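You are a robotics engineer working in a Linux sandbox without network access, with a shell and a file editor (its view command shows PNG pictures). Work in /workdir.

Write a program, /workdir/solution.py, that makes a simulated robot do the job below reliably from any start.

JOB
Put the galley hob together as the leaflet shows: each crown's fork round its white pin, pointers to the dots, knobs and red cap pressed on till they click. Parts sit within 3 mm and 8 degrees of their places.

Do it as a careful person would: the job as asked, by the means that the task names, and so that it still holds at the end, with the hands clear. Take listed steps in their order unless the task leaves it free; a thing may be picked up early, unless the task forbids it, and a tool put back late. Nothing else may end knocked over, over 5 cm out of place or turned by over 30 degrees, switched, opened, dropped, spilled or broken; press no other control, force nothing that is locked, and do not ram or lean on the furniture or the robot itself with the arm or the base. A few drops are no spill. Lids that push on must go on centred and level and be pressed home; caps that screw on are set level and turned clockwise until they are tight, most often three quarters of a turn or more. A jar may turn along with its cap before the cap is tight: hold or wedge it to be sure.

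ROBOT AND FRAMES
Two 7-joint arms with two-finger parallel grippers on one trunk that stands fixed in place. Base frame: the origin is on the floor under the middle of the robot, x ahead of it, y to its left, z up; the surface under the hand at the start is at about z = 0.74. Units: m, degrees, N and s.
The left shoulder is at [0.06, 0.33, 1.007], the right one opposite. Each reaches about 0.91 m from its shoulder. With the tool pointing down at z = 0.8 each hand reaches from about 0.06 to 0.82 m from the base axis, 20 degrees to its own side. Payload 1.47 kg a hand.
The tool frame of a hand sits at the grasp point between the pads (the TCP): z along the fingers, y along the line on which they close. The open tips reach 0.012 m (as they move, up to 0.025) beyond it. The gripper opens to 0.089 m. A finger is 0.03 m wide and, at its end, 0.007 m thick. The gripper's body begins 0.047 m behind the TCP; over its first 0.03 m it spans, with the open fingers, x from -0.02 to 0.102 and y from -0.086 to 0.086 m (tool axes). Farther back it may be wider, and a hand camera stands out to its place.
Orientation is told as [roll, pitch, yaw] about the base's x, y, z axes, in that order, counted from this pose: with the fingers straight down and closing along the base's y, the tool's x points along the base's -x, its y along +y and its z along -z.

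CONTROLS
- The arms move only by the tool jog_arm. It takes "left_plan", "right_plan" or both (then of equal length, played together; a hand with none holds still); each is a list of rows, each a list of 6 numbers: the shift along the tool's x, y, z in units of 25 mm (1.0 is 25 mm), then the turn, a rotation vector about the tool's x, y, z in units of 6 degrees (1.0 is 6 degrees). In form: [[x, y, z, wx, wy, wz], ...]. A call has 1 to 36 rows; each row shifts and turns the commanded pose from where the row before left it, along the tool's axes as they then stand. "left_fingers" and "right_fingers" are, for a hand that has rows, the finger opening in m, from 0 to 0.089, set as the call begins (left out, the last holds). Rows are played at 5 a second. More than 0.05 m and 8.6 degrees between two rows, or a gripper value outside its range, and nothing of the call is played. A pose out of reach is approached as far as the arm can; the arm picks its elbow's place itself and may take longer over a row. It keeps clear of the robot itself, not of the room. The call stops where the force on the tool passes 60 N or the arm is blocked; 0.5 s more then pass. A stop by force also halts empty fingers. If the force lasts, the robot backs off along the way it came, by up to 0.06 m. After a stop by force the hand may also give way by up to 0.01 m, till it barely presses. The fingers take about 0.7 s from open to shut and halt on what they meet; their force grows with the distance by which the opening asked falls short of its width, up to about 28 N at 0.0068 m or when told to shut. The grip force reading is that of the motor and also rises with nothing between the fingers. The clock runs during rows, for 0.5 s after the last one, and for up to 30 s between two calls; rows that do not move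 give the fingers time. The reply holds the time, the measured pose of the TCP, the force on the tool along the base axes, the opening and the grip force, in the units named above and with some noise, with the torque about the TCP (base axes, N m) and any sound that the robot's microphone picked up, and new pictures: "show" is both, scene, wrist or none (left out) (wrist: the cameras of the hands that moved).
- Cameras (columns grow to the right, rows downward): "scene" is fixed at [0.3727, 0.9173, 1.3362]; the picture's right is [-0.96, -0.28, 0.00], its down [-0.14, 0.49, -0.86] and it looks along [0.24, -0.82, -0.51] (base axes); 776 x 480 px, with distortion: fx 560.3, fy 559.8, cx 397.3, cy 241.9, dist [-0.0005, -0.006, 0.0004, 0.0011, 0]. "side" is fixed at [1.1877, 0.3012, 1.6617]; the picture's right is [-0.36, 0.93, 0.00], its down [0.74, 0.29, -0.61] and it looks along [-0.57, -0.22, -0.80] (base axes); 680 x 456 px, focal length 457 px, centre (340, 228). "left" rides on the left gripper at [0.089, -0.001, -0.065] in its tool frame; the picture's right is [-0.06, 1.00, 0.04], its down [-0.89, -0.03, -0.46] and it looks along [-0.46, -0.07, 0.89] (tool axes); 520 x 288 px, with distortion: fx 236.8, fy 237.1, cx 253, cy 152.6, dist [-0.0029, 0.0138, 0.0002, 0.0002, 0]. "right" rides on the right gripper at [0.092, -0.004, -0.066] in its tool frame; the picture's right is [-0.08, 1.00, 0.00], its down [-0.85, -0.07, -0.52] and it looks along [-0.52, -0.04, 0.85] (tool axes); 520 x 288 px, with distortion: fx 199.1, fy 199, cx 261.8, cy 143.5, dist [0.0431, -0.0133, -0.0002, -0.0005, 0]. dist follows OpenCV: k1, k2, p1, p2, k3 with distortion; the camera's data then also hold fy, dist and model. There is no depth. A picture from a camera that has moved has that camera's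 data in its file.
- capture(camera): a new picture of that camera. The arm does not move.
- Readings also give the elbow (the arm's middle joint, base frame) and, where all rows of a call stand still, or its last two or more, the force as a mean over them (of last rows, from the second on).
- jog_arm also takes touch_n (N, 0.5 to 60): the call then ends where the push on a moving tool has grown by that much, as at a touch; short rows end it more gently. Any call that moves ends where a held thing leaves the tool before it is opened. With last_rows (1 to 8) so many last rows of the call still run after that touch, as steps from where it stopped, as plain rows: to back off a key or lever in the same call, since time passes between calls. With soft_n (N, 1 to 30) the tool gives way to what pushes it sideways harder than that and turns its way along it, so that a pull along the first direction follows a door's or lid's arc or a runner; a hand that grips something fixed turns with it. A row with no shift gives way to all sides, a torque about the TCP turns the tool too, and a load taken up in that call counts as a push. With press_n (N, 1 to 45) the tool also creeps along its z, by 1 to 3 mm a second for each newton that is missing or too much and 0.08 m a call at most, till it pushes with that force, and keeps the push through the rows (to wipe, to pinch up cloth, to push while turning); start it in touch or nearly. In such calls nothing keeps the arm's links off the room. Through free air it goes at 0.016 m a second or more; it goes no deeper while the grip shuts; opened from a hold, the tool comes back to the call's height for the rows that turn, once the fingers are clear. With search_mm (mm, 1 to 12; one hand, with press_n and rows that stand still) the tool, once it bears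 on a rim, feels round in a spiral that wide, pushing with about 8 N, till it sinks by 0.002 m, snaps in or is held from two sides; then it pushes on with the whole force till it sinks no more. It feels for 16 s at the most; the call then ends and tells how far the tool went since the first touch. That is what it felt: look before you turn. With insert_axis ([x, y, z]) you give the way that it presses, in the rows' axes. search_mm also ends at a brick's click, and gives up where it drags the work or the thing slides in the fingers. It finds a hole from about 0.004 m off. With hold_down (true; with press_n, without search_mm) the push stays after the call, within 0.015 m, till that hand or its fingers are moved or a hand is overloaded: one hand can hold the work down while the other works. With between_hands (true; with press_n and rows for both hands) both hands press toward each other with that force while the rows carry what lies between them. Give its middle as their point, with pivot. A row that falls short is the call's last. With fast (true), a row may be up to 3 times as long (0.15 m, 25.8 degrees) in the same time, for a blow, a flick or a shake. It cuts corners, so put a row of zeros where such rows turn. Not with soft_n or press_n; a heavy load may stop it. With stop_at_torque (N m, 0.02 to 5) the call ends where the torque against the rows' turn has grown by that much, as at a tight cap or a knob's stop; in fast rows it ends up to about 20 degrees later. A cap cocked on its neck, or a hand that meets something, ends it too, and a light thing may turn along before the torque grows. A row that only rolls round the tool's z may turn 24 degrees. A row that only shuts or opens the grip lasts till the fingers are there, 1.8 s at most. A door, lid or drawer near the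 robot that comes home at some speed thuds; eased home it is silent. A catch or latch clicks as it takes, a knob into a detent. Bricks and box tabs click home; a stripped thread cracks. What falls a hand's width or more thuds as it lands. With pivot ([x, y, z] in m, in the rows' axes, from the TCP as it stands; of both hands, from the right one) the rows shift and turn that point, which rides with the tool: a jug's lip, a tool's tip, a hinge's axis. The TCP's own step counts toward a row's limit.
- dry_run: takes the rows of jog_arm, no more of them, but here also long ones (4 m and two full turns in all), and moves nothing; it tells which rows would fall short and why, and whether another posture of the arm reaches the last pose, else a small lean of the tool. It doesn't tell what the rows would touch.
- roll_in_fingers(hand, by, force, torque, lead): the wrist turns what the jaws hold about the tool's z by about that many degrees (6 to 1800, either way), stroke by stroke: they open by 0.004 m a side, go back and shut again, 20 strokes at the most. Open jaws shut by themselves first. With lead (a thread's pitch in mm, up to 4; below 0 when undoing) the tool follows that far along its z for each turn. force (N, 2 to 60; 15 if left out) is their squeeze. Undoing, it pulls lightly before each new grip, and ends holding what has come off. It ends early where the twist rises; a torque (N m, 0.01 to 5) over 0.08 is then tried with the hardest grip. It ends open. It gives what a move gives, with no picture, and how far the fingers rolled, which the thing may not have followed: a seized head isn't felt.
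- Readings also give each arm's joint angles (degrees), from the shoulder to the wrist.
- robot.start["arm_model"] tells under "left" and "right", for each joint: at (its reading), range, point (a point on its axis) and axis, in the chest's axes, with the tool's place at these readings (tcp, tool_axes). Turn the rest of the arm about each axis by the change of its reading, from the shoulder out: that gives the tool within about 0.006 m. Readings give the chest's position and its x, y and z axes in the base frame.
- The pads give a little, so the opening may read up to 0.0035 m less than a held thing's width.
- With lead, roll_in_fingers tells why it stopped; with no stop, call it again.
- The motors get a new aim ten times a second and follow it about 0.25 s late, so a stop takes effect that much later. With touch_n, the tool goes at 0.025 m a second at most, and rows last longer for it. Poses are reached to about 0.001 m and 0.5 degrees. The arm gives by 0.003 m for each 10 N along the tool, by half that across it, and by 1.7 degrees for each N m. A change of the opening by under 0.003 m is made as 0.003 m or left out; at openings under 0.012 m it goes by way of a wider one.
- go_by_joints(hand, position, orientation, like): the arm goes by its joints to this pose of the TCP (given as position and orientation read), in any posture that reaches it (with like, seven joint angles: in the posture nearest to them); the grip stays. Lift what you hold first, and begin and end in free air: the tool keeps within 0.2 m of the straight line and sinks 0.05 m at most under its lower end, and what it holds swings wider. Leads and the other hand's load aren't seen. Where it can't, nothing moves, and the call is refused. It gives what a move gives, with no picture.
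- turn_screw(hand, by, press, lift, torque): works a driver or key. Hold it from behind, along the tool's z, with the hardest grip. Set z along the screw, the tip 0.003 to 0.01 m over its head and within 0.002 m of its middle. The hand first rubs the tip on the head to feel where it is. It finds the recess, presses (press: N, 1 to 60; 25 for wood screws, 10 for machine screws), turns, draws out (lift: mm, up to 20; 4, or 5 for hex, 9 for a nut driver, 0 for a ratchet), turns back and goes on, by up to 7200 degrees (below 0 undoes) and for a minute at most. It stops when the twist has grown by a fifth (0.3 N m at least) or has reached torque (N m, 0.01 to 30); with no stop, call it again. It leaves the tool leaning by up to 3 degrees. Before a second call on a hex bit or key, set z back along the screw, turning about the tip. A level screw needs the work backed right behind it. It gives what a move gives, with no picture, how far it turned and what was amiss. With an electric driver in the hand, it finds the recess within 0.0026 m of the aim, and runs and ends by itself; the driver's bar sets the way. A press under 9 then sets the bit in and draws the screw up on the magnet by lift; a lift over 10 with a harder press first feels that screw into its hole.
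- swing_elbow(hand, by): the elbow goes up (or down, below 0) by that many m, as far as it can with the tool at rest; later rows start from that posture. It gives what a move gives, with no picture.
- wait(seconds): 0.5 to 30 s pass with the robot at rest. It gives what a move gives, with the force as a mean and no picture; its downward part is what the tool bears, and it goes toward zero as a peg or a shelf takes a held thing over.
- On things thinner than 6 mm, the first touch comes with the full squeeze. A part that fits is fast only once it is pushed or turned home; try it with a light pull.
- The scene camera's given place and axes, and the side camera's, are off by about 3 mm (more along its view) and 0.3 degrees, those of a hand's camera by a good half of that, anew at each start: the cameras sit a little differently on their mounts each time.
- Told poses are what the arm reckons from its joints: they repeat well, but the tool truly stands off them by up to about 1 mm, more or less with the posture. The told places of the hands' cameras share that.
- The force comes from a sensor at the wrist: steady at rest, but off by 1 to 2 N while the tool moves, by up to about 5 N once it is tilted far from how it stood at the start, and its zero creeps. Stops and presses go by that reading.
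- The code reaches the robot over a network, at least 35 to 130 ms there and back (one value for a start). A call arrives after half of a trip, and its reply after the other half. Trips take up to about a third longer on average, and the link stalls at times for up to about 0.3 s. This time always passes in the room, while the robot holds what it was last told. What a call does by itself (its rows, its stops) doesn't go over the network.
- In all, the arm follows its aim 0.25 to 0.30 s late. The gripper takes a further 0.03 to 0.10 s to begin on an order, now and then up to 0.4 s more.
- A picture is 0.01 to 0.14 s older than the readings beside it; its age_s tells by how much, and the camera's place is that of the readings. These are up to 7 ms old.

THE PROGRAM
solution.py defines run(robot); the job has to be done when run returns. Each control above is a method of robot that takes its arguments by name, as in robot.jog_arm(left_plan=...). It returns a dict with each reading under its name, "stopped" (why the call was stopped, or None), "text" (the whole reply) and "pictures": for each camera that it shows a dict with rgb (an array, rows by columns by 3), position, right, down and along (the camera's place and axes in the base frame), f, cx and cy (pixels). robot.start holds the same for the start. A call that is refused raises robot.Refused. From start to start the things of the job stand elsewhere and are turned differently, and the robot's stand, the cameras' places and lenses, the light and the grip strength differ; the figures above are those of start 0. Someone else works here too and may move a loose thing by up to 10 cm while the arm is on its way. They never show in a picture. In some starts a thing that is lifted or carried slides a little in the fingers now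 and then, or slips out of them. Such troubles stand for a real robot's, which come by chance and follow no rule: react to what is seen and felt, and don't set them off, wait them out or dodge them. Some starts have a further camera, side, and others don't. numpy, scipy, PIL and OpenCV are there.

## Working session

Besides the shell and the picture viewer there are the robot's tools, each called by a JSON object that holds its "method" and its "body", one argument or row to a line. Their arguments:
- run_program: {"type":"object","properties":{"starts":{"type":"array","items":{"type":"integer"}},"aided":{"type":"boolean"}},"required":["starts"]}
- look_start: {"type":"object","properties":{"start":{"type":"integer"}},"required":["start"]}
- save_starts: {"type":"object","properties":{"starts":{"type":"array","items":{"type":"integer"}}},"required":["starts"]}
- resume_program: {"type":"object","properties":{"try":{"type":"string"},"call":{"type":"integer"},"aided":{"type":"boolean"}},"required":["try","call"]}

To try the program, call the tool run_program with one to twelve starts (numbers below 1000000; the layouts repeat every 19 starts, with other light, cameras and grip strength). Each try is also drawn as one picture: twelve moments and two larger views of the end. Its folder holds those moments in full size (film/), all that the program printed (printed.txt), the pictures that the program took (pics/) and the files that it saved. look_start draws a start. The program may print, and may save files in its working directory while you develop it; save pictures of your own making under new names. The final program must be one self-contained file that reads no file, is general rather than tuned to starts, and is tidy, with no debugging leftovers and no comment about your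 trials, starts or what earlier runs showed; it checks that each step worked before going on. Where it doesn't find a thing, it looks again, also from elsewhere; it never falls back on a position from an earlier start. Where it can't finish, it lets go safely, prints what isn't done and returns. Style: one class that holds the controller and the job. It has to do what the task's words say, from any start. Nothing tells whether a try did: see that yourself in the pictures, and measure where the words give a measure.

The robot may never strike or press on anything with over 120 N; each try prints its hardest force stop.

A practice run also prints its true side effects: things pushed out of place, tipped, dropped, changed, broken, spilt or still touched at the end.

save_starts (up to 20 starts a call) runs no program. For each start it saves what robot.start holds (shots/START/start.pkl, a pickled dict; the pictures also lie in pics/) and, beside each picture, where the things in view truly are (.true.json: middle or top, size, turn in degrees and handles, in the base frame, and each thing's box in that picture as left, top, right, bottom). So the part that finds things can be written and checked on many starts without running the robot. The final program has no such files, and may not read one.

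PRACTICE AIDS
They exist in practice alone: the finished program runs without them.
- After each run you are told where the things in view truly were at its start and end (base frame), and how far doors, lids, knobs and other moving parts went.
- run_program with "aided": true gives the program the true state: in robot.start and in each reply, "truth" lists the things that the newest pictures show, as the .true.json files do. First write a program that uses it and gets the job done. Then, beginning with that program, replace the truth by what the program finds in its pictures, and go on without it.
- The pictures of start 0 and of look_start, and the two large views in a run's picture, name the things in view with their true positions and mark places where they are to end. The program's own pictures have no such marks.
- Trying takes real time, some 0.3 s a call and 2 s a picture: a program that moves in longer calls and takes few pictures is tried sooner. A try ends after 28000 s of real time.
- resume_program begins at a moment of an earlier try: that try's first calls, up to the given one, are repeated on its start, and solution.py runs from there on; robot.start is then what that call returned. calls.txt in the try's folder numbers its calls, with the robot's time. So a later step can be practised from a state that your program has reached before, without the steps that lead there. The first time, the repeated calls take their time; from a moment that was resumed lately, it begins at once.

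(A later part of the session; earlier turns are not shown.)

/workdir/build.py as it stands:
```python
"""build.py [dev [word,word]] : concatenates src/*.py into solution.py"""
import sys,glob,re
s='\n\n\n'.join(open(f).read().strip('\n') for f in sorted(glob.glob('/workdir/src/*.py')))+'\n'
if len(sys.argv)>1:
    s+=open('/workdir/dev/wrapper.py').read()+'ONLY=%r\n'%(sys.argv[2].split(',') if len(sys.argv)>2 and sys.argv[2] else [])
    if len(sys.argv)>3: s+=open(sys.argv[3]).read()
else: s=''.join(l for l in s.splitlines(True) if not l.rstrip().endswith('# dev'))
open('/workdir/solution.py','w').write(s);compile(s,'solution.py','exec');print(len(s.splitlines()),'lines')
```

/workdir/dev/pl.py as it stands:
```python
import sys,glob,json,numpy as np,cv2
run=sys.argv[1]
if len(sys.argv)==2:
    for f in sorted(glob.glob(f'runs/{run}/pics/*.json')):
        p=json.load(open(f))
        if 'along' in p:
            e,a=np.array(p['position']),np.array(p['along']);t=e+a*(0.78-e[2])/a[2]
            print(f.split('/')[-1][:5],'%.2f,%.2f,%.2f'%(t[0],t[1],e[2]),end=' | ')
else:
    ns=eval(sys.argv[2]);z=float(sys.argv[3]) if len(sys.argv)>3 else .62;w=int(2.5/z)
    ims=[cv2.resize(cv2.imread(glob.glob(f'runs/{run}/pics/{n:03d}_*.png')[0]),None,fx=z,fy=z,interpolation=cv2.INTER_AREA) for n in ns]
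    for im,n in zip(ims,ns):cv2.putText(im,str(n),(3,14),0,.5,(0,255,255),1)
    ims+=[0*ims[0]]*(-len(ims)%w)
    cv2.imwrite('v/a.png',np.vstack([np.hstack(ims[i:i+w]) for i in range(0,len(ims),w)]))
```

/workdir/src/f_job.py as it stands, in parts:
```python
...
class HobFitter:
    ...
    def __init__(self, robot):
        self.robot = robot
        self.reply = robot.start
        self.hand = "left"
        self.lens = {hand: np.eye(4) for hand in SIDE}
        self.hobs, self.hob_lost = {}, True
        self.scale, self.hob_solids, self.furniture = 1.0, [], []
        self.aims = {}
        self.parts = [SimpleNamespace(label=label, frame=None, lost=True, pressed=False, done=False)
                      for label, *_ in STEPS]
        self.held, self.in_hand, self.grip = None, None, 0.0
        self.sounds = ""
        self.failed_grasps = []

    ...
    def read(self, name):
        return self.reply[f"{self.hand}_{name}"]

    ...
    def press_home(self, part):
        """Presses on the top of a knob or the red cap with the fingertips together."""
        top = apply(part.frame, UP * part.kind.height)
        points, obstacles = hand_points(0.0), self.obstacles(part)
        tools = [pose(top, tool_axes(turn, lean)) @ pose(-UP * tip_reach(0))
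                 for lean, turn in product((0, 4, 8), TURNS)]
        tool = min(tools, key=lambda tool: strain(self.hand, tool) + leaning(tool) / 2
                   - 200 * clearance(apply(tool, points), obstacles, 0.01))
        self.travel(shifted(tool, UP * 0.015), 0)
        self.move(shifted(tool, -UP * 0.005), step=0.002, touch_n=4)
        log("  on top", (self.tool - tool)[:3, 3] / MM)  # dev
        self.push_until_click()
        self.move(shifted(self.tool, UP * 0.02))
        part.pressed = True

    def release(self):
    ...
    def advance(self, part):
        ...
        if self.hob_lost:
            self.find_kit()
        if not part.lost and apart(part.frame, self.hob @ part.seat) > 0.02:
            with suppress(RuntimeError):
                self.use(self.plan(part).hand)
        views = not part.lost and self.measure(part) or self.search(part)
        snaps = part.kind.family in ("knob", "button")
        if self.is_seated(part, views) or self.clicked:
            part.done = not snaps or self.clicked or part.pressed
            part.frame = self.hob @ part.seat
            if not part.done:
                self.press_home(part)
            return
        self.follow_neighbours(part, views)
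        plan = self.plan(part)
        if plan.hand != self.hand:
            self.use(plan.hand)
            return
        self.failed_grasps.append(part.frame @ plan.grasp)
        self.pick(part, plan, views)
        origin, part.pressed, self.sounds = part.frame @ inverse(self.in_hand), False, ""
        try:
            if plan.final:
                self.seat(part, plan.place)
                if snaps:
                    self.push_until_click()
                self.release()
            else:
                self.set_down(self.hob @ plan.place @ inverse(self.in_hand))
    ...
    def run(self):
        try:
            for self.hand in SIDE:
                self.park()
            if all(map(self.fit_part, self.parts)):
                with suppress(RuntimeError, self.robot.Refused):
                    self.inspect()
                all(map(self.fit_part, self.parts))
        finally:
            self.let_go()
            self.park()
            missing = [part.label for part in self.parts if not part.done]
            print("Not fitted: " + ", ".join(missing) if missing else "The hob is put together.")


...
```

```bash
cd /workdir && python3 dev/pl.py 026_start120; echo; echo; python3 dev/pl.py 026_start124 | cut -c500-2200
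```

```text
000_l 0.51,0.28,1.14 | 000_r 0.55,-0.06,1.14 | 000_s 0.58,0.06,1.30 | 000_s 0.65,0.09,1.61 | 005_r 0.57,-0.60,1.09 | 006_r 0.70,-0.48,1.09 | 008_r 0.57,-0.36,1.09 | 009_r 0.70,-0.24,1.09 | 010_r 0.57,-0.12,1.09 | 012_r 0.70,0.00,1.09 | 015_l 0.70,0.72,1.09 | 016_l 0.56,0.60,1.09 | 018_l 0.70,0.48,1.09 | 019_l 0.56,0.36,1.09 | 020_l 0.70,0.24,1.09 | 022_l 0.56,0.12,1.09 | 023_l 0.65,0.13,1.05 | 025_l 0.62,0.17,0.98 | 026_l 0.59,0.17,0.95 | 028_l 0.62,0.18,0.98 | 029_l 0.68,0.22,0.97 | 032_r 0.65,0.13,1.05 | 034_r 0.63,0.09,0.98 | 035_r 0.59,0.09,0.95 | 037_r 0.62,0.09,0.99 | 038_r 0.69,0.04,0.97 | 042_l 0.61,-0.12,0.93 | 043_l 0.60,-0.12,0.95 | 045_l 0.60,-0.13,0.94 | 046_l 0.62,-0.14,0.90 | 054_l 0.69,0.22,0.92 | 060_l 0.68,0.21,0.96 | 061_l 0.68,0.23,0.99 | 064_l 0.68,0.24,0.96 | 065_l 0.58,0.37,0.92 | 066_l 0.58,0.38,0.95 | 068_l 0.58,0.39,0.92 | 069_l 0.60,0.39,0.90 | 076_l 0.70,0.04,0.93 | 082_l 0.68,0.03,0.97 | 083_l 0.69,0.04,0.99 | 084_l 0.69,0.05,0.98 | 087_r 0.59,-0.32,0.94 | 088_r 0.59,-0.32,0.94 | 090_r 0.58,-0.30,0.91 | 093_r 0.58,-0.31,0.86 | 105_l 0.57,-0.03,0.96 | 106_l 0.57,-0.02,0.99 | 109_l 0.58,-0.01,0.96 | 110_l 0.57,-0.02,0.92 | 117_l 0.60,0.02,1.02 | 118_l 0.61,0.05,1.07 | 119_l 0.62,0.07,1.02 | 120_l 0.57,-0.02,0.96 | 122_l 0.57,-0.01,0.99 | 123_l 0.58,0.00,0.96 | 124_l 0.57,-0.01,0.92 | 129_l 0.69,0.22,0.91 | 130_l 0.69,0.22,0.92 | 135_l 0.68,0.20,0.98 | 137_l 0.68,0.23,1.00 | 138_l 0.68,0.25,0.98 | 139_l 0.60,0.54,0.91 | 141_l 0.59,0.55,0.94 | 142_l 0.59,0.57,0.92 | 144_l 0.59,0.57,0.92 | 146_l 0.61,0.53,0.89 | 147_l 0.59,0.53,0.89 | 149_l 0.59,0.54,0.88 | 156_l 0.61,0.53,1.02 | 157_l 0.59,0.55,1.07 | 158_l 0.59,0.57,1.02 | 159_l 0.65,0.59,0.94 | 161_l 0.66,0.59,0.94 | 163_l 0.66,0.56,0.89 | 164_l 0.66,0.56,0.89 | 165_l 0.66,0.56,0.89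 | 167_l 0.64,0.60,0.96 | 170_l 0.66,0.55,0.87 | 180_l 0.66,0.12,0.95 | 181_l 0.66,0.13,0.98 | 182_l 0.67,0.14,0.95 | 184_l 0.68,0.14,0.94 | 185_l 0.66,0.13,0.95 | 186_l 0.67,0.12,0.94 | 187_l 0.64,0.06,0.96 | 192_l 0.66,0.11,1.02 | 193_l 0.67,0.13,1.07 | 194_l 0.68,0.15,1.02 | 196_l 0.66,0.12,0.95 | 197_l 0.67,0.13,0.98 | 199_l 0.67,0.14,0.96 | 200_l 0.68,0.14,0.94 | 201_l 0.66,0.13,0.95 | 202_l 0.67,0.12,0.93 | 203_l 0.71,0.19,0.96 | 213_l 0.58,0.10,0.97 | 214_l 0.57,0.08,1.00 | 215_l 0.56,0.06,0.97 | 217_l 0.58,0.09,1.02 | 218_l 0.57,0.07,1.07 | 219_l 0.56,0.05,1.02 | 220_l 0.59,0.11,0.95 | 221_l 0.59,0.10,0.98 | 222_l 0.58,0.09,0.95 | 223_l 0.59,0.09,0.94 | 224_l 0.58,0.11,0.94 | 226_l 0.60,0.11,0.94 | 228_r 0.58,0.11,0.95 | 229_r 0.59,0.10,0.98 | 230_r 0.60,0.09,0.95 | 232_r 0.60,0.10,0.93 | 234_r 0.58,0.10,0.96 | 235_r 0.59,0.12,0.93 | 236_r 0.66,0.06,0.96 | 247_l 0.56,0.16,0.97 | 248_l 0.57,0.17,1.00 | 249_l 0.57,0.19,0.97 | 251_l 0.56,0.19,0.94 | 252_l 0.53,0.18,0.94 | 253_l 0.55,0.16,0.94 | 254_l 0.56,0.17,0.93 | 259_l 0.71,0.02,0.93 | 264_l 0.69,0.05,0.99 | 265_l 0.69,0.04,1.00 | 266_l 0.68,0.03,0.99 | 267_l 0.71,0.45,0.97 | 268_l 0.71,0.45,1.00 | 269_l 0.71,0.45,0.97 | 271_l 0.67,0.46,0.91 | 275_l 0.68,0.27,0.93 | 276_l 0.68,0.27,0.93 | 281_l 0.68,0.20,1.01 | 282_l 0.68,0.23,1.05 | 283_l 0.68,0.25,1.01 | 286_r 0.75,-0.16,0.95 | 287_r 0.75,-0.16,1.01 | 288_r 0.75,-0.16,0.97 | 289_r 0.70,-0.15,0.93 | 293_r 0.65,0.03,0.95 | 298_r 0.69,0.03,1.04 | 299_r 0.69,0.04,1.05 | 300_r 0.68,0.04,1.04 | 304_l 0.51,0.43,0.92 | 305_l 0.51,0.42,0.95 | 306_l 0.52,0.41,0.92 | 307_l 0.52,0.40,0.89 | 311_l 0.56,0.21,0.91 | 312_l 0.56,0.21,0.92 | 324_l 0.55,0.20,0.97 | 325_l 0.56,0.22,0.99 | 326_l 0.56,0.23,0.97 | 328_r 0.48,0.18,0.92 | 329_r 0.47,0.18,0.95 | 330_r 0.46,0.19,0.92 |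 331_r 0.45,0.18,0.89 | 332_r 0.48,0.19,0.91 | 333_r 0.48,0.16,0.89 | 335_r 0.46,0.19,0.87 | 339_r 0.56,0.03,0.91 | 348_r 0.55,0.04,0.96 | 349_r 0.56,0.03,0.99 | 351_r 0.57,0.02,0.96 | 352_r 0.47,-0.02,0.91 | 354_r 0.48,-0.03,0.94 | 355_r 0.49,-0.05,0.91 | 356_r 0.50,-0.04,0.89 | 360_r 0.57,0.13,0.92 | 367_r 0.57,0.11,0.96 | 368_r 0.56,0.12,0.99 | 369_r 0.55,0.13,0.96 | 372_l 0.65,0.12,1.04 | 374_l 0.66,0.13,1.09 | 375_l 0.66,0.14,1.04 | 

4_r 0.71,-0.16,1.05 | 036_r 0.67,-0.20,0.97 | 037_r 0.64,-0.19,0.95 | 039_r 0.67,-0.19,0.97 | 040_r 0.72,-0.25,0.96 | 042_r 0.61,-0.42,0.92 | 044_r 0.61,-0.41,0.95 | 045_r 0.61,-0.40,0.92 | 047_r 0.63,-0.43,0.91 | 055_r 0.77,-0.07,0.94 | 061_r 0.74,-0.06,0.99 | 062_r 0.75,-0.06,0.99 | 063_r 0.75,-0.07,0.99 | 065_r 0.67,0.12,0.94 | 066_r 0.67,0.11,0.95 | 067_r 0.67,0.11,0.94 | 069_r 0.69,0.13,0.91 | 075_r 0.74,-0.25,0.94 | 081_r 0.72,-0.27,0.97 | 083_r 0.72,-0.26,0.99 | 084_r 0.72,-0.24,0.97 | 085_r 0.59,-0.57,0.92 | 087_r 0.59,-0.56,0.95 | 089_r 0.60,-0.55,0.92 | 091_r 0.60,-0.54,0.86 | 098_r 0.78,-0.07,0.90 | 104_r 0.75,-0.07,1.00 | 105_r 0.75,-0.06,1.01 | 106_r 0.74,-0.06,1.00 | 110_l 0.68,0.28,0.93 | 111_l 0.68,0.27,0.95 | 113_l 0.68,0.26,0.92 | 115_l 0.68,0.24,0.88 | 126_r 0.62,0.02,0.96 | 128_r 0.63,0.01,0.99 | 129_r 0.64,0.00,0.96 | 131_r 0.63,0.01,0.93 | 137_r 0.62,0.03,1.02 | 138_r 0.63,0.01,1.07 | 139_r 0.64,-0.01,1.02 | 140_r 0.62,0.02,0.96 | 142_r 0.63,0.01,0.99 | 143_r 0.63,0.00,0.96 | 144_r 0.63,0.01,0.93 | 150_r 0.73,-0.26,0.92 | 151_r 0.72,-0.26,0.93 | 156_r 0.72,-0.28,0.98 | 157_r 0.72,-0.26,1.01 | 158_r 0.72,-0.24,0.98 | 162_l 0.83,0.15,1.00 | 163_l 0.82,0.15,1.00 | 164_l 0.82,0.15,1.00 | 166_l 0.87,0.20,0.95 | 172_l 0.80,-0.01,0.97 | 177_l 0.75,-0.06,1.05 | 179_l 0.75,-0.06,1.05 | 180_l 0.75,-0.06,1.05 | 182_r 0.74,-0.46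,0.97 | 183_r 0.74,-0.46,1.01 | 184_r 0.74,-0.46,0.99 | 187_r 0.69,-0.44,0.92 | 191_r 0.67,-0.26,0.94 | 196_r 0.72,-0.27,1.02 | 197_r 0.72,-0.26,1.05 | 199_r 0.72,-0.23,1.01 | 202_l 0.61,0.18,0.93 | 203_l 0.61,0.17,0.95 | 204_l 0.61,0.16,0.93 | 205_l 0.63,0.15,0.89 | 210_l 0.64,-0.05,0.92 | 220_l 0.61,-0.05,0.97 | 221_l 0.62,-0.04,1.00 | 2
```

```bash
cd /workdir && python3 dev/pl.py 026_start120 "[110,118,141,149,157,161,167,170,181,187,193,197,203,214,221,236]" 0.62
```

```text
(no output)
```

View /workdir/v/a.png

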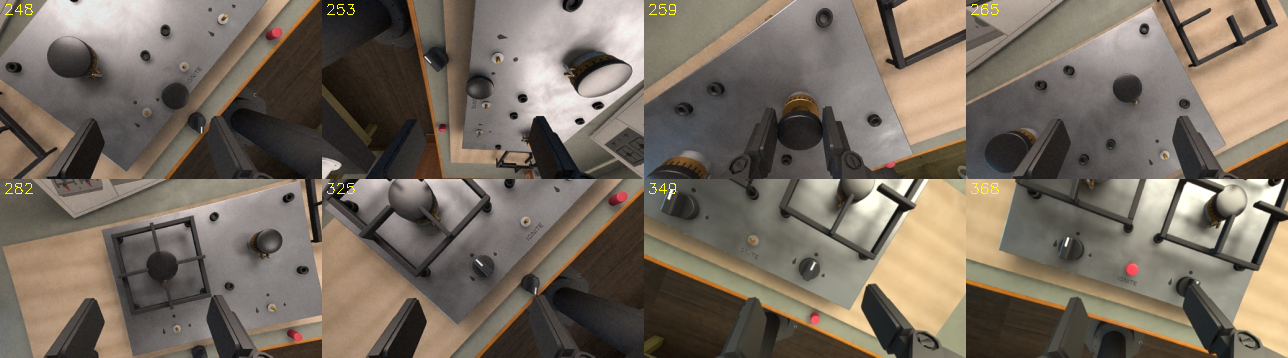

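```bash
cd /workdir && python3 dev/pl.py 026_start120 "[248,253,259,265,282,325,349,368]" 0.62; cmp solution.py dev/solution_026.py && echo same
```

```text
same
```

View /workdir/v/a.png

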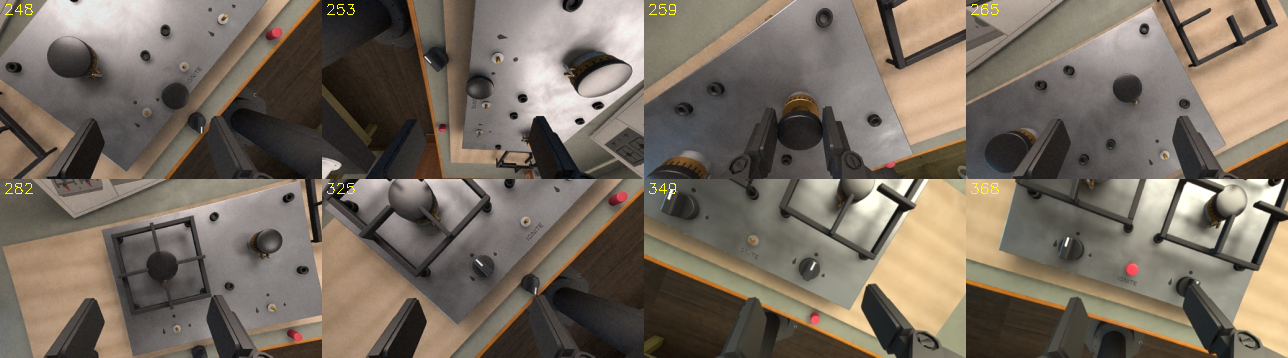

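```bash
cd /workdir && python3 - <<'E'
p='src/f_job.py'; s=open(p).read()
def rep(a,b):
    global s
    assert s.count(a)==1,(a,s.count(a)); s=s.replace(a,b)
rep("lost=True, pressed=False, done=False)","lost=True, silent=False, done=False)")
rep("        part.pressed = True\n","        part.silent = not self.clicked\n")
rep("self.clicked or part.pressed","self.clicked or part.silent")
rep("origin, part.pressed, self.sounds","origin, part.silent, self.sounds")
rep("""            missing = [part.label for part in self.parts if not part.done]
""","""            missing = [part.label + " (no click)" * part.silent for part in self.parts
                       if part.silent or not part.done]
""")
open(p,'w').write(s)
E
python3 build.py && diff dev/solution_026.py solution.py; awk 'length>100' solution.py | wc -l; grep -n "\.pressed" solution.py; python3 -c "exec(open('solution.py').read())" && cp solution.py dev/solution_027.py
```

```text
1559 lines
818c818
<         self.parts = [SimpleNamespace(label=label, frame=None, lost=True, pressed=False, done=False)
---
>         self.parts = [SimpleNamespace(label=label, frame=None, lost=True, silent=False, done=False)
1463c1463
<         part.pressed = True
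---
>         part.silent = not self.clicked
1483c1483
<             part.done = not snaps or self.clicked or part.pressed
---
>             part.done = not snaps or self.clicked or part.silent
1495c1495
<         origin, part.pressed, self.sounds = part.frame @ inverse(self.in_hand), False, ""
---
>         origin, part.silent, self.sounds = part.frame @ inverse(self.in_hand), False, ""
1553c1553,1554
<             missing = [part.label for part in self.parts if not part.done]
---
>             missing = [part.label + " (no click)" * part.silent for part in self.parts
>                        if part.silent or not part.done]
0
```

{"method": "run_program", "body": {
  "starts": [148,149,150,151,154,155,156,166,171,172]
}}

```text
start 148: the program ran to its end; ended at 695 s after 223 calls; force stops 0; side effects: none; picture: runs/027_start148/film.png
truly, at the start (base frame, m): large burner crown middle [0.626, -0.196, 0.757], turned -108.0 degrees; large burner cap middle [0.611, -0.373, 0.753], turned 89.0 degrees; pan support middle [0.772, -0.248, 0.769], turned -4.0 degrees; small burner crown middle [0.607, 0.328, 0.757], turned -68.0 degrees; small burner cap middle [0.682, 0.498, 0.753], turned 148.0 degrees; pan support middle [0.755, 0.382, 0.769], turned 95.0 degrees; control knob middle [0.515, -0.217, 0.756], turned 93.0 degrees; control knob middle [0.542, 0.378, 0.758], turned -128.0 degrees; igniter cap middle [0.513, -0.382, 0.748], turned -12.0 degrees
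truly, at the end (base frame, m): large burner crown middle [0.715, 0.165, 0.799], turned -88.0 degrees; large burner cap middle [0.72, 0.166, 0.812], turned 88.0 degrees; pan support middle [0.727, -0.025, 0.81], turned 2.0 degrees; small burner crown middle [0.722, -0.025, 0.799], turned -87.0 degrees; small burner cap middle [0.728, -0.025, 0.812], turned -4.0 degrees; pan support middle [0.72, 0.166, 0.81], turned 92.0 degrees; control knob middle [0.598, -0.03, 0.802], turned -88.0 degrees; control knob middle [0.591, 0.16, 0.802], turned -88.0 degrees; igniter cap middle [0.594, 0.065, 0.798], turned -55.0 degrees
The hob is put together.

start 149: the program ran to its end; ended at 710 s after 227 calls; force stops 0; side effects: none; picture: runs/027_start149/film.png
truly, at the start (base frame, m): large burner crown middle [0.626, -0.235, 0.757], turned -107.0 degrees; large burner cap middle [0.636, -0.344, 0.754], turned 3.0 degrees; pan support middle [0.776, -0.309, 0.769], turned 86.0 degrees; small burner crown middle [0.602, 0.282, 0.757], turned -67.0 degrees; small burner cap middle [0.602, 0.392, 0.754], turned 3.0 degrees; pan support middle [0.753, 0.369, 0.769], turned 169.0 degrees; control knob middle [0.536, -0.243, 0.758], turned 39.0 degrees; control knob middle [0.613, 0.438, 0.758], turned -164.0 degrees; igniter cap middle [0.569, -0.378, 0.754], turned 45.0 degrees; hob pan middle [0.69, 0.027, 0.778], turned -87.0 degrees; hob kit board middle [0.678, 0.026, 0.744], turned -87.0 degrees; light bulb box middle [0.653, -0.555, 0.8], turned 82.0 degrees
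truly, at the end (base frame, m): large burner crown middle [0.712, 0.12, 0.798], turned -88.0 degrees; large burner cap middle [0.718, 0.12, 0.81], turned 117.0 degrees; pan support middle [0.726, -0.064, 0.809], turned 93.0 degrees; small burner crown middle [0.72, -0.064, 0.798], turned -87.0 degrees; small burner cap middle [0.725, -0.065, 0.81], turned 34.0 degrees; pan support middle [0.717, 0.12, 0.809], turned -178.0 degrees; control knob middle [0.6, -0.07, 0.8], turned -87.0 degrees; control knob middle [0.592, 0.114, 0.8], turned -87.0 degrees; igniter cap middle [0.596, 0.022, 0.797], turned -23.0 degrees; wood stain tin middle [0.63, 0.605, 0.8], turned -34.0 degrees; light bulb box middle [0.653, -0.555, 0.8], turned 82.0 degrees
right pan support: it has been moved
The hob is put together.

start 150: the program ran to its end; ended at 741 s after 231 calls; force stops 0; side effects: none; picture: runs/027_start150/film.png
truly, at the start (base frame, m): large burner crown middle [0.513, 0.025, 0.761], turned -25.0 degrees; large burner cap middle [0.652, -0.275, 0.76], turned 3.0 degrees; pan support middle [0.789, -0.215, 0.778], turned 96.0 degrees; small burner crown middle [0.612, 0.321, 0.764], turned -67.0 degrees; small burner cap middle [0.611, 0.426, 0.76], turned 3.0 degrees; pan support middle [0.751, 0.404, 0.778], turned 4.0 degrees; control knob middle [0.52, -0.093, 0.763], turned -120.0 degrees; control knob middle [0.576, 0.472, 0.765], turned 88.0 degrees; igniter cap middle [0.687, -0.317, 0.761], turned -42.0 degrees; hob pan middle [0.703, 0.08, 0.788], turned -87.0 degrees; hob kit board middle [0.69, 0.079, 0.749], turned -87.0 degrees; wood stain tin middle [0.7, -0.49, 0.805], turned -6.0 degrees
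truly, at the end (base frame, m): large burner crown middle [0.725, 0.186, 0.81], turned -87.0 degrees; large burner cap middle [0.732, 0.186, 0.824], turned -54.0 degrees; pan support middle [0.743, -0.023, 0.823], turned 93.0 degrees; small burner crown middle [0.738, -0.023, 0.81], turned -82.0 degrees; small burner cap middle [0.743, -0.023, 0.824], turned 17.0 degrees; pan support middle [0.731, 0.187, 0.823], turned 3.0 degrees; control knob middle [0.601, -0.031, 0.813], turned -87.0 degrees; control knob middle [0.589, 0.178, 0.813], turned -87.0 degrees; igniter cap middle [0.595, 0.074, 0.809], turned -134.0 degrees; wood stain tin middle [0.7, -0.49, 0.805], turned -6.0 degrees
The hob is put together.

start 151: the program ran to its end; ended at 754 s after 236 calls; force stops 0; side effects: none; picture: runs/027_start151/film.png
truly, at the start (base frame, m): large burner crown middle [0.488, -0.376, 0.747], turned 95.0 degrees; large burner cap middle [0.6, -0.322, 0.744], turned 0.0 degrees; pan support middle [0.743, -0.292, 0.76], turned 99.0 degrees; small burner crown middle [0.596, 0.297, 0.748], turned -70.0 degrees; small burner cap middle [0.601, 0.406, 0.744], turned 0.0 degrees; pan support middle [0.752, 0.406, 0.757], turned -167.0 degrees; control knob middle [0.498, -0.261, 0.748], turned -26.0 degrees; control knob middle [0.533, 0.348, 0.748], turned -130.0 degrees; igniter cap middle [0.69, -0.405, 0.739], turned 163.0 degrees; hob pan middle [0.671, 0.042, 0.769], turned -90.0 degrees
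truly, at the end (base frame, m): large burner crown middle [0.698, 0.137, 0.789], turned -90.0 degrees; large burner cap middle [0.703, 0.137, 0.802], turned 54.0 degrees; pan support middle [0.702, -0.053, 0.8], turned 90.0 degrees; small burner crown middle [0.697, -0.053, 0.789], turned -90.0 degrees; small burner cap middle [0.702, -0.053, 0.802], turned 47.0 degrees; pan support middle [0.703, 0.136, 0.8], turned -180.0 degrees; control knob middle [0.574, -0.053, 0.792], turned -90.0 degrees; control knob middle [0.574, 0.137, 0.792], turned -90.0 degrees; igniter cap middle [0.574, 0.042, 0.788], turned 147.0 degrees
large cap: it has been moved
The hob is put together.

start 154: the program ran to its end; ended at 719 s after 232 calls; force stops 0; side effects: none; picture: runs/027_start154/film.png
truly, at the start (base frame, m): large burner crown middle [0.626, -0.24, 0.758], turned -104.0 degrees; large burner cap middle [0.694, -0.409, 0.753], turned -9.0 degrees; pan support middle [0.783, -0.299, 0.771], turned -82.0 degrees; small burner crown middle [0.57, 0.267, 0.758], turned -64.0 degrees; small burner cap middle [0.506, 0.413, 0.754], turned 115.0 degrees; pan support middle [0.724, 0.376, 0.771], turned 104.0 degrees; control knob middle [0.587, -0.389, 0.758], turned 40.0 degrees; control knob middle [0.501, 0.31, 0.758], turned -124.0 degrees; igniter cap middle [0.523, -0.158, 0.754], turned -114.0 degrees; hob pan middle [0.675, 0.022, 0.78], turned -84.0 degrees; hob kit board middle [0.662, 0.021, 0.744], turned -84.0 degrees
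truly, at the end (base frame, m): large burner crown middle [0.691, 0.123, 0.801], turned -84.0 degrees; large burner cap middle [0.697, 0.124, 0.814], turned 95.0 degrees; pan support middle [0.718, -0.072, 0.813], turned -83.0 degrees; small burner crown middle [0.713, -0.073, 0.801], turned -83.0 degrees; small burner cap middle [0.719, -0.072, 0.814], turned -61.0 degrees; pan support middle [0.696, 0.123, 0.813], turned 96.0 degrees; control knob middle [0.585, -0.087, 0.804], turned -84.0 degrees; control knob middle [0.564, 0.109, 0.804], turned -84.0 degrees; igniter cap middle [0.574, 0.011, 0.8], turned -125.0 degrees
The hob is put together.

start 155: the program ran to its end; ended at 796 s after 261 calls; force stops 0; side effects: none; picture: runs/027_start155/film.png
truly, at the start (base frame, m): large burner crown middle [0.573, -0.372, 0.761], turned -117.0 degrees; large burner cap middle [0.565, -0.483, 0.757], turned -7.0 degrees; pan support middle [0.724, -0.439, 0.772], turned 173.0 degrees; small burner crown middle [0.636, 0.146, 0.761], turned -77.0 degrees; small burner cap middle [0.625, 0.3, 0.757], turned 114.0 degrees; pan support middle [0.811, 0.218, 0.772], turned -13.0 degrees; control knob middle [0.466, -0.346, 0.759], turned 60.0 degrees; control knob middle [0.58, 0.205, 0.761], turned -137.0 degrees; igniter cap middle [0.476, -0.42, 0.757], turned -116.0 degrees; hob pan middle [0.679, -0.122, 0.781], turned -97.0 degrees; hob kit board middle [0.667, -0.121, 0.747], turned -97.0 degrees; light bulb box middle [0.614, -0.688, 0.803], turned 100.0 degrees
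truly, at the end (base frame, m): large burner crown middle [0.716, -0.034, 0.801], turned -97.0 degrees; large burner cap middle [0.721, -0.035, 0.813], turned -42.0 degrees; pan support middle [0.699, -0.217, 0.812], turned -97.0 degrees; small burner crown middle [0.694, -0.216, 0.801], turned -97.0 degrees; small burner cap middle [0.7, -0.217, 0.813], turned -159.0 degrees; pan support middle [0.721, -0.035, 0.812], turned -97.0 degrees; control knob middle [0.576, -0.202, 0.803], turned -97.0 degrees; control knob middle [0.598, -0.02, 0.803], turned -97.0 degrees; igniter cap middle [0.587, -0.111, 0.8], turned -137.0 degrees; light bulb box middle [0.614, -0.688, 0.803], turned 100.0 degrees
small cap: it slipped out of the fingers
left pan support: it slipped out of the fingers
The hob is put together.

start 156: the program ran to its end; ended at 806 s after 256 calls; force stops 0; side effects: none; picture: runs/027_start156/film.png
truly, at the start (base frame, m): large burner crown middle [0.492, -0.418, 0.756], turned 10.0 degrees; large burner cap middle [0.582, -0.382, 0.752], turned -5.0 degrees; pan support middle [0.736, -0.347, 0.767], turned -99.0 degrees; small burner crown middle [0.627, 0.244, 0.756], turned -75.0 degrees; small burner cap middle [0.672, 0.396, 0.752], turned -59.0 degrees; pan support middle [0.798, 0.357, 0.765], turned -64.0 degrees; control knob middle [0.517, -0.318, 0.756], turned -55.0 degrees; control knob middle [0.602, 0.379, 0.756], turned 134.0 degrees; igniter cap middle [0.596, -0.444, 0.753], turned -4.0 degrees; hob pan middle [0.683, -0.02, 0.776], turned -95.0 degrees; hob kit board middle [0.671, -0.019, 0.742], turned -95.0 degrees; wood stain tin middle [0.692, -0.58, 0.799], turned -86.0 degrees
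truly, at the end (base frame, m): large burner crown middle [0.716, 0.068, 0.796], turned -95.0 degrees; large burner cap middle [0.721, 0.067, 0.808], turned -36.0 degrees; pan support middle [0.706, -0.113, 0.806], turned -95.0 degrees; small burner crown middle [0.701, -0.112, 0.796], turned -94.0 degrees; small burner cap middle [0.706, -0.113, 0.808], turned -9.0 degrees; pan support middle [0.721, 0.067, 0.806], turned -95.0 degrees; control knob middle [0.584, -0.103, 0.798], turned -95.0 degrees; control knob middle [0.598, 0.078, 0.798], turned -92.0 degrees; igniter cap middle [0.591, -0.013, 0.794], turned -69.0 degrees; wood stain tin middle [0.692, -0.58, 0.799], turned -86.0 degrees
left knob: it slipped out of the fingers
The hob is put together.

start 166: the program ran to its end; ended at 789 s after 237 calls; force stops 0; side effects: none; picture: runs/027_start166/film.png
truly, at the start (base frame, m): large burner crown middle [0.608, 0.032, 0.767], turned -103.0 degrees; large burner cap middle [0.677, -0.151, 0.757], turned -122.0 degrees; pan support middle [0.758, -0.004, 0.78], turned 100.0 degrees; small burner crown middle [0.442, 0.349, 0.762], turned -20.0 degrees; small burner cap middle [0.541, 0.629, 0.763], turned 7.0 degrees; pan support middle [0.692, 0.654, 0.777], turned -10.0 degrees; control knob middle [0.487, 0.141, 0.766], turned 162.0 degrees; control knob middle [0.495, 0.67, 0.767], turned -10.0 degrees; igniter cap middle [0.599, -0.156, 0.758], turned 177.0 degrees; hob pan middle [0.654, 0.287, 0.789], turned -83.0 degrees; hob kit board middle [0.642, 0.286, 0.752], turned -83.0 degrees
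truly, at the end (base frame, m): large burner crown middle [0.67, 0.39, 0.811], turned -83.0 degrees; large burner cap middle [0.676, 0.391, 0.824], turned -121.0 degrees; pan support middle [0.699, 0.191, 0.823], turned 97.0 degrees; small burner crown middle [0.694, 0.191, 0.811], turned -83.0 degrees; small burner cap middle [0.699, 0.192, 0.824], turned -35.0 degrees; pan support middle [0.675, 0.391, 0.823], turned 7.0 degrees; control knob middle [0.564, 0.175, 0.813], turned -83.0 degrees; control knob middle [0.54, 0.374, 0.813], turned -83.0 degrees; igniter cap middle [0.552, 0.275, 0.809], turned 43.0 degrees; light bulb box middle [0.464, 0.851, 0.808], turned -54.0 degrees
The hob is put together.

start 171: the program ran to its end; ended at 718 s after 222 calls; force stops 0; side effects: none; picture: runs/027_start171/film.png
truly, at the start (base frame, m): large burner crown middle [0.604, -0.421, 0.753], turned 32.0 degrees; large burner cap middle [0.59, -0.337, 0.753], turned -5.0 degrees; pan support middle [0.738, -0.289, 0.769], turned 172.0 degrees; small burner crown middle [0.644, 0.298, 0.757], turned -75.0 degrees; small burner cap middle [0.776, 0.455, 0.753], turned 145.0 degrees; pan support middle [0.791, 0.326, 0.769], turned 74.0 degrees; control knob middle [0.465, -0.304, 0.752], turned -154.0 degrees; control knob middle [0.581, 0.45, 0.757], turned -163.0 degrees; igniter cap middle [0.516, -0.114, 0.754], turned 1.0 degrees; hob pan middle [0.694, 0.029, 0.778], turned -95.0 degrees
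truly, at the end (base frame, m): large burner crown middle [0.731, 0.122, 0.799], turned -95.0 degrees; large burner cap middle [0.736, 0.122, 0.811], turned 103.0 degrees; pan support middle [0.718, -0.068, 0.81], turned 175.0 degrees; small burner crown middle [0.713, -0.068, 0.799], turned -95.0 degrees; small burner cap middle [0.719, -0.068, 0.811], turned 94.0 degrees; pan support middle [0.735, 0.122, 0.81], turned 85.0 degrees; control knob middle [0.589, -0.056, 0.801], turned -95.0 degrees; control knob middle [0.607, 0.133, 0.801], turned -95.0 degrees; igniter cap middle [0.598, 0.039, 0.797], turned -13.0 degrees; wood stain tin middle [0.695, 0.597, 0.799], turned -55.0 degrees
The hob is put together.

start 172: the program ran to its end; ended at 721 s after 228 calls; force stops 0; side effects: none; picture: runs/027_start172/film.png
truly, at the start (base frame, m): large burner crown middle [0.658, -0.291, 0.749], turned 23.0 degrees; large burner cap middle [0.553, -0.311, 0.739], turned -18.0 degrees; pan support middle [0.767, -0.16, 0.762], turned 94.0 degrees; small burner crown middle [0.607, 0.384, 0.749], turned -67.0 degrees; small burner cap middle [0.554, 0.562, 0.742], turned 108.0 degrees; pan support middle [0.763, 0.501, 0.759], turned -24.0 degrees; control knob middle [0.501, 0.075, 0.744], turned -83.0 degrees; control knob middle [0.545, 0.431, 0.75], turned -127.0 degrees; igniter cap middle [0.522, -0.107, 0.74], turned 173.0 degrees; hob pan middle [0.692, 0.134, 0.772], turned -87.0 degrees; hob kit board middle [0.68, 0.133, 0.735], turned -87.0 degrees
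truly, at the end (base frame, m): large burner crown middle [0.715, 0.234, 0.793], turned -87.0 degrees; large burner cap middle [0.721, 0.234, 0.806], turned 127.0 degrees; pan support middle [0.73, 0.037, 0.804], turned 93.0 degrees; small burner crown middle [0.724, 0.036, 0.793], turned -88.0 degrees; small burner cap middle [0.731, 0.037, 0.806], turned 31.0 degrees; pan support middle [0.72, 0.234, 0.804], turned 3.0 degrees; control knob middle [0.596, 0.03, 0.795], turned -87.0 degrees; control knob middle [0.586, 0.227, 0.795], turned -87.0 degrees; igniter cap middle [0.591, 0.128, 0.791], turned 68.0 degrees
truly, parts that move: brown return box inner wall turns from 90 (shut) to 0 (open) degrees: 0 at the start, 0 to 0 on the way, 0 at the end
The hob is put together.
```

```bash
cd /workdir && python3 - <<'E'
import re
s=open('dev/chk26.py').read()
D='''D={
148:((np.nan,np.nan,-88),[(.715,.165,.799,-88),(.72,.166,.812),(.72,.166,.81,92),(.722,-.025,.799,-87),(.728,-.025,.812),(.727,-.025,.81,2),(.591,.16,.802,-88),(.598,-.03,.802,-88),(.594,.065,.798)]),
149:((.69,.027,-87),[(.712,.12,.798,-88),(.718,.12,.81),(.717,.12,.809,-178),(.72,-.064,.798,-87),(.725,-.065,.81),(.726,-.064,.809,93),(.592,.114,.8,-87),(.6,-.07,.8,-87),(.596,.022,.797)]),
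150:((.703,.08,-87),[(.725,.186,.81,-87),(.732,.186,.824),(.731,.187,.823,3),(.738,-.023,.81,-82),(.743,-.023,.824),(.743,-.023,.823,93),(.589,.178,.813,-87),(.601,-.031,.813,-87),(.595,.074,.809)]),
151:((.671,.042,-90),[(.698,.137,.789,-90),(.703,.137,.802),(.703,.136,.8,-180),(.697,-.053,.789,-90),(.702,-.053,.802),(.702,-.053,.8,90),(.574,.137,.792,-90),(.574,-.053,.792,-90),(.574,.042,.788)]),
154:((.675,.022,-84),[(.691,.123,.801,-84),(.697,.124,.814),(.696,.123,.813,96),(.713,-.073,.801,-83),(.719,-.072,.814),(.718,-.072,.813,-83),(.564,.109,.804,-84),(.585,-.087,.804,-84),(.574,.011,.8)]),
155:((.679,-.122,-97),[(.716,-.034,.801,-97),(.721,-.035,.813),(.721,-.035,.812,-97),(.694,-.216,.801,-97),(.7,-.217,.813),(.699,-.217,.812,-97),(.598,-.02,.803,-97),(.576,-.202,.803,-97),(.587,-.111,.8)]),
156:((.683,-.02,-95),[(.716,.068,.796,-95),(.721,.067,.808),(.721,.067,.806,-95),(.701,-.112,.796,-94),(.706,-.113,.808),(.706,-.113,.806,-95),(.598,.078,.798,-92),(.584,-.103,.798,-95),(.591,-.013,.794)]),
166:((.654,.287,-83),[(.67,.39,.811,-83),(.676,.391,.824),(.675,.391,.823,7),(.694,.191,.811,-83),(.699,.192,.824),(.699,.191,.823,97),(.54,.374,.813,-83),(.564,.175,.813,-83),(.552,.275,.809)]),
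171:((.694,.029,-95),[(.731,.122,.799,-95),(.736,.122,.811),(.735,.122,.81,85),(.713,-.068,.799,-95),(.719,-.068,.811),(.718,-.068,.81,175),(.607,.133,.801,-95),(.589,-.056,.801,-95),(.598,.039,.797)]),
172:((.692,.134,-87),[(.715,.234,.793,-87),(.721,.234,.806),(.72,.234,.804,3),(.724,.036,.793,-88),(.731,.037,.806),(.73,.037,.804,93),(.586,.227,.795,-87),(.596,.03,.795,-87),(.591,.128,.791)]),
}
'''
exec(re.sub(r"D=\{.*?\n\}\n",lambda m:D,s,flags=re.S))
E
cmp solution.py runs/027_start172/solution.py && echo "solution.py is the version that ran"; grep -nE "#" solution.py | cut -c1-140 | head -50; grep -nE "^(import|from|class) " solution.py
```

```text
148 scale 0.973 hob shift nan mm 0.2 deg worst off 0.6 mm worst turn 0.8 z-rel [ 1 14 12  1 14 12  4  4  0]
149 scale 0.942 hob shift 0.9 mm -0.4 deg worst off 0.8 mm worst turn 0.6 z-rel [ 1 13 12  1 13 12  3  3  0]
150 scale 1.070 hob shift 0.6 mm 0.3 deg worst off 0.9 mm worst turn 4.7 z-rel [ 1 15 14  1 15 14  4  4  0]
151 scale 0.968 hob shift 0.2 mm -0.2 deg worst off 0.6 mm worst turn 0.2 z-rel [ 1 14 12  1 14 12  4  4  0]
154 scale 1.006 hob shift 0.2 mm 0.3 deg worst off 0.9 mm worst turn 0.7 z-rel [ 1 14 13  1 14 13  4  4  0]
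155 scale 0.935 hob shift 1.0 mm 0.2 deg worst off 0.7 mm worst turn 0.2 z-rel [ 1 13 12  1 13 12  3  3  0]
156 scale 0.923 hob shift 0.6 mm 0.3 deg worst off 0.7 mm worst turn 2.7 z-rel [ 2 14 12  2 14 12  4  4  0]
166 scale 1.024 hob shift 0.2 mm -0.1 deg worst off 0.7 mm worst turn 0.1 z-rel [ 2 15 14  2 15 14  4  4  0]
171 scale 0.973 hob shift 1.6 mm -0.3 deg worst off 0.8 mm worst turn 0.3 z-rel [ 2 14 13  2 14 13  4  4  0]
172 scale 1.009 hob shift 0.5 mm -0.1 deg worst off 0.9 mm worst turn 0.9 z-rel [ 2 15 13  2 15 13  4  4  0]
solution.py is the version that ran
25:# --------------------------------------------------------------------------------- geometry
106:# --------------------------------------------------------------------------------- drawings
108:# A convex piece of a drawing. Its look says how it stands out from what surrounds it.
111:# A kind of part. Its frame has the origin under its middle, z up and x along the fork or the
112:# pointer. It looks the same after a turn by `symmetry` (0: any turn), and it engages with its seat
113:# over the last `travel` of the way down.
116:# A way to hold a part. The jaws meet it at the opening `width`, either side of a point that lies
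117:# `aside` from its axis and at `height`. This point should be `depth` in from the fingertips and at
118:# least `inset` in from the sides of the pads, which may reach `drop` below it. The hand may be
119:# turned by `turns` against the part to pick it up, and by `seating` to put it in its seat.
242:# ------------------------------------------------------------------- outlines in pictures
416:# --------------------------------------------------------------------------- finding things
422:# The round mark under a cap: its look and least contrast, its height (in cap heights) if the cap
423:# is turned over, and the rings (in its radii) whose weighted sum measures that contrast.
622:# ----------------------------------------------------------------------- reach and clearance
777:# ----------------------------------------------------------------------------------- the job
779:# The leaflet's steps: label, kind, and the seat in the hob's frame (mm) with its bearing.
790:# Flat spots of the hob's top (mm) where a part can be set down and taken again.
793:# The hand's turns and leans for the views of a part.
802:# A part's move to a place (in the hob's frame), which is its seat if the move is final. The grasp
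803:# is the tool's pose in the part's frame; the jaws should meet it within `slack` of the width.
824:    # ------------------------------------------------------------------------------ moving
962:    # ----------------------------------------------------------------------------- looking
1231:    # ---------------------------------------------------------------------------- planning
1344:    # ---------------------------------------------------------------------------- handling
1471:    # ------------------------------------------------------------------------- the sequence
11:from collections import namedtuple
12:from contextlib import suppress
13:from functools import lru_cache
14:from itertools import combinations, compress, product
15:from types import SimpleNamespace
17:import cv2
18:import numpy as np
19:from scipy.spatial.transform import Rotation
807:class HobFitter:
```

View /workdir/runs/027_start155/film.png

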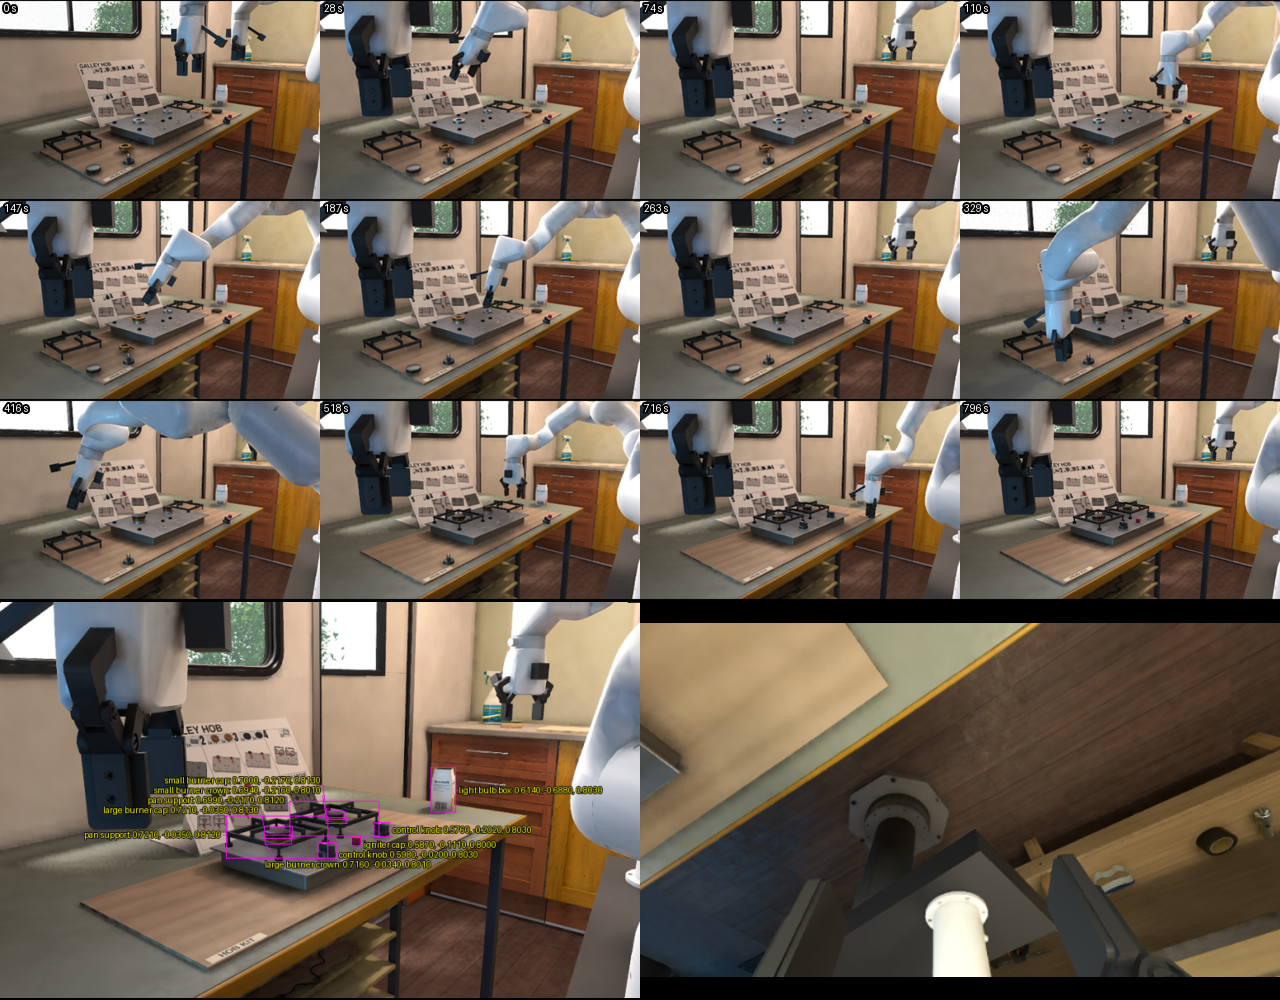

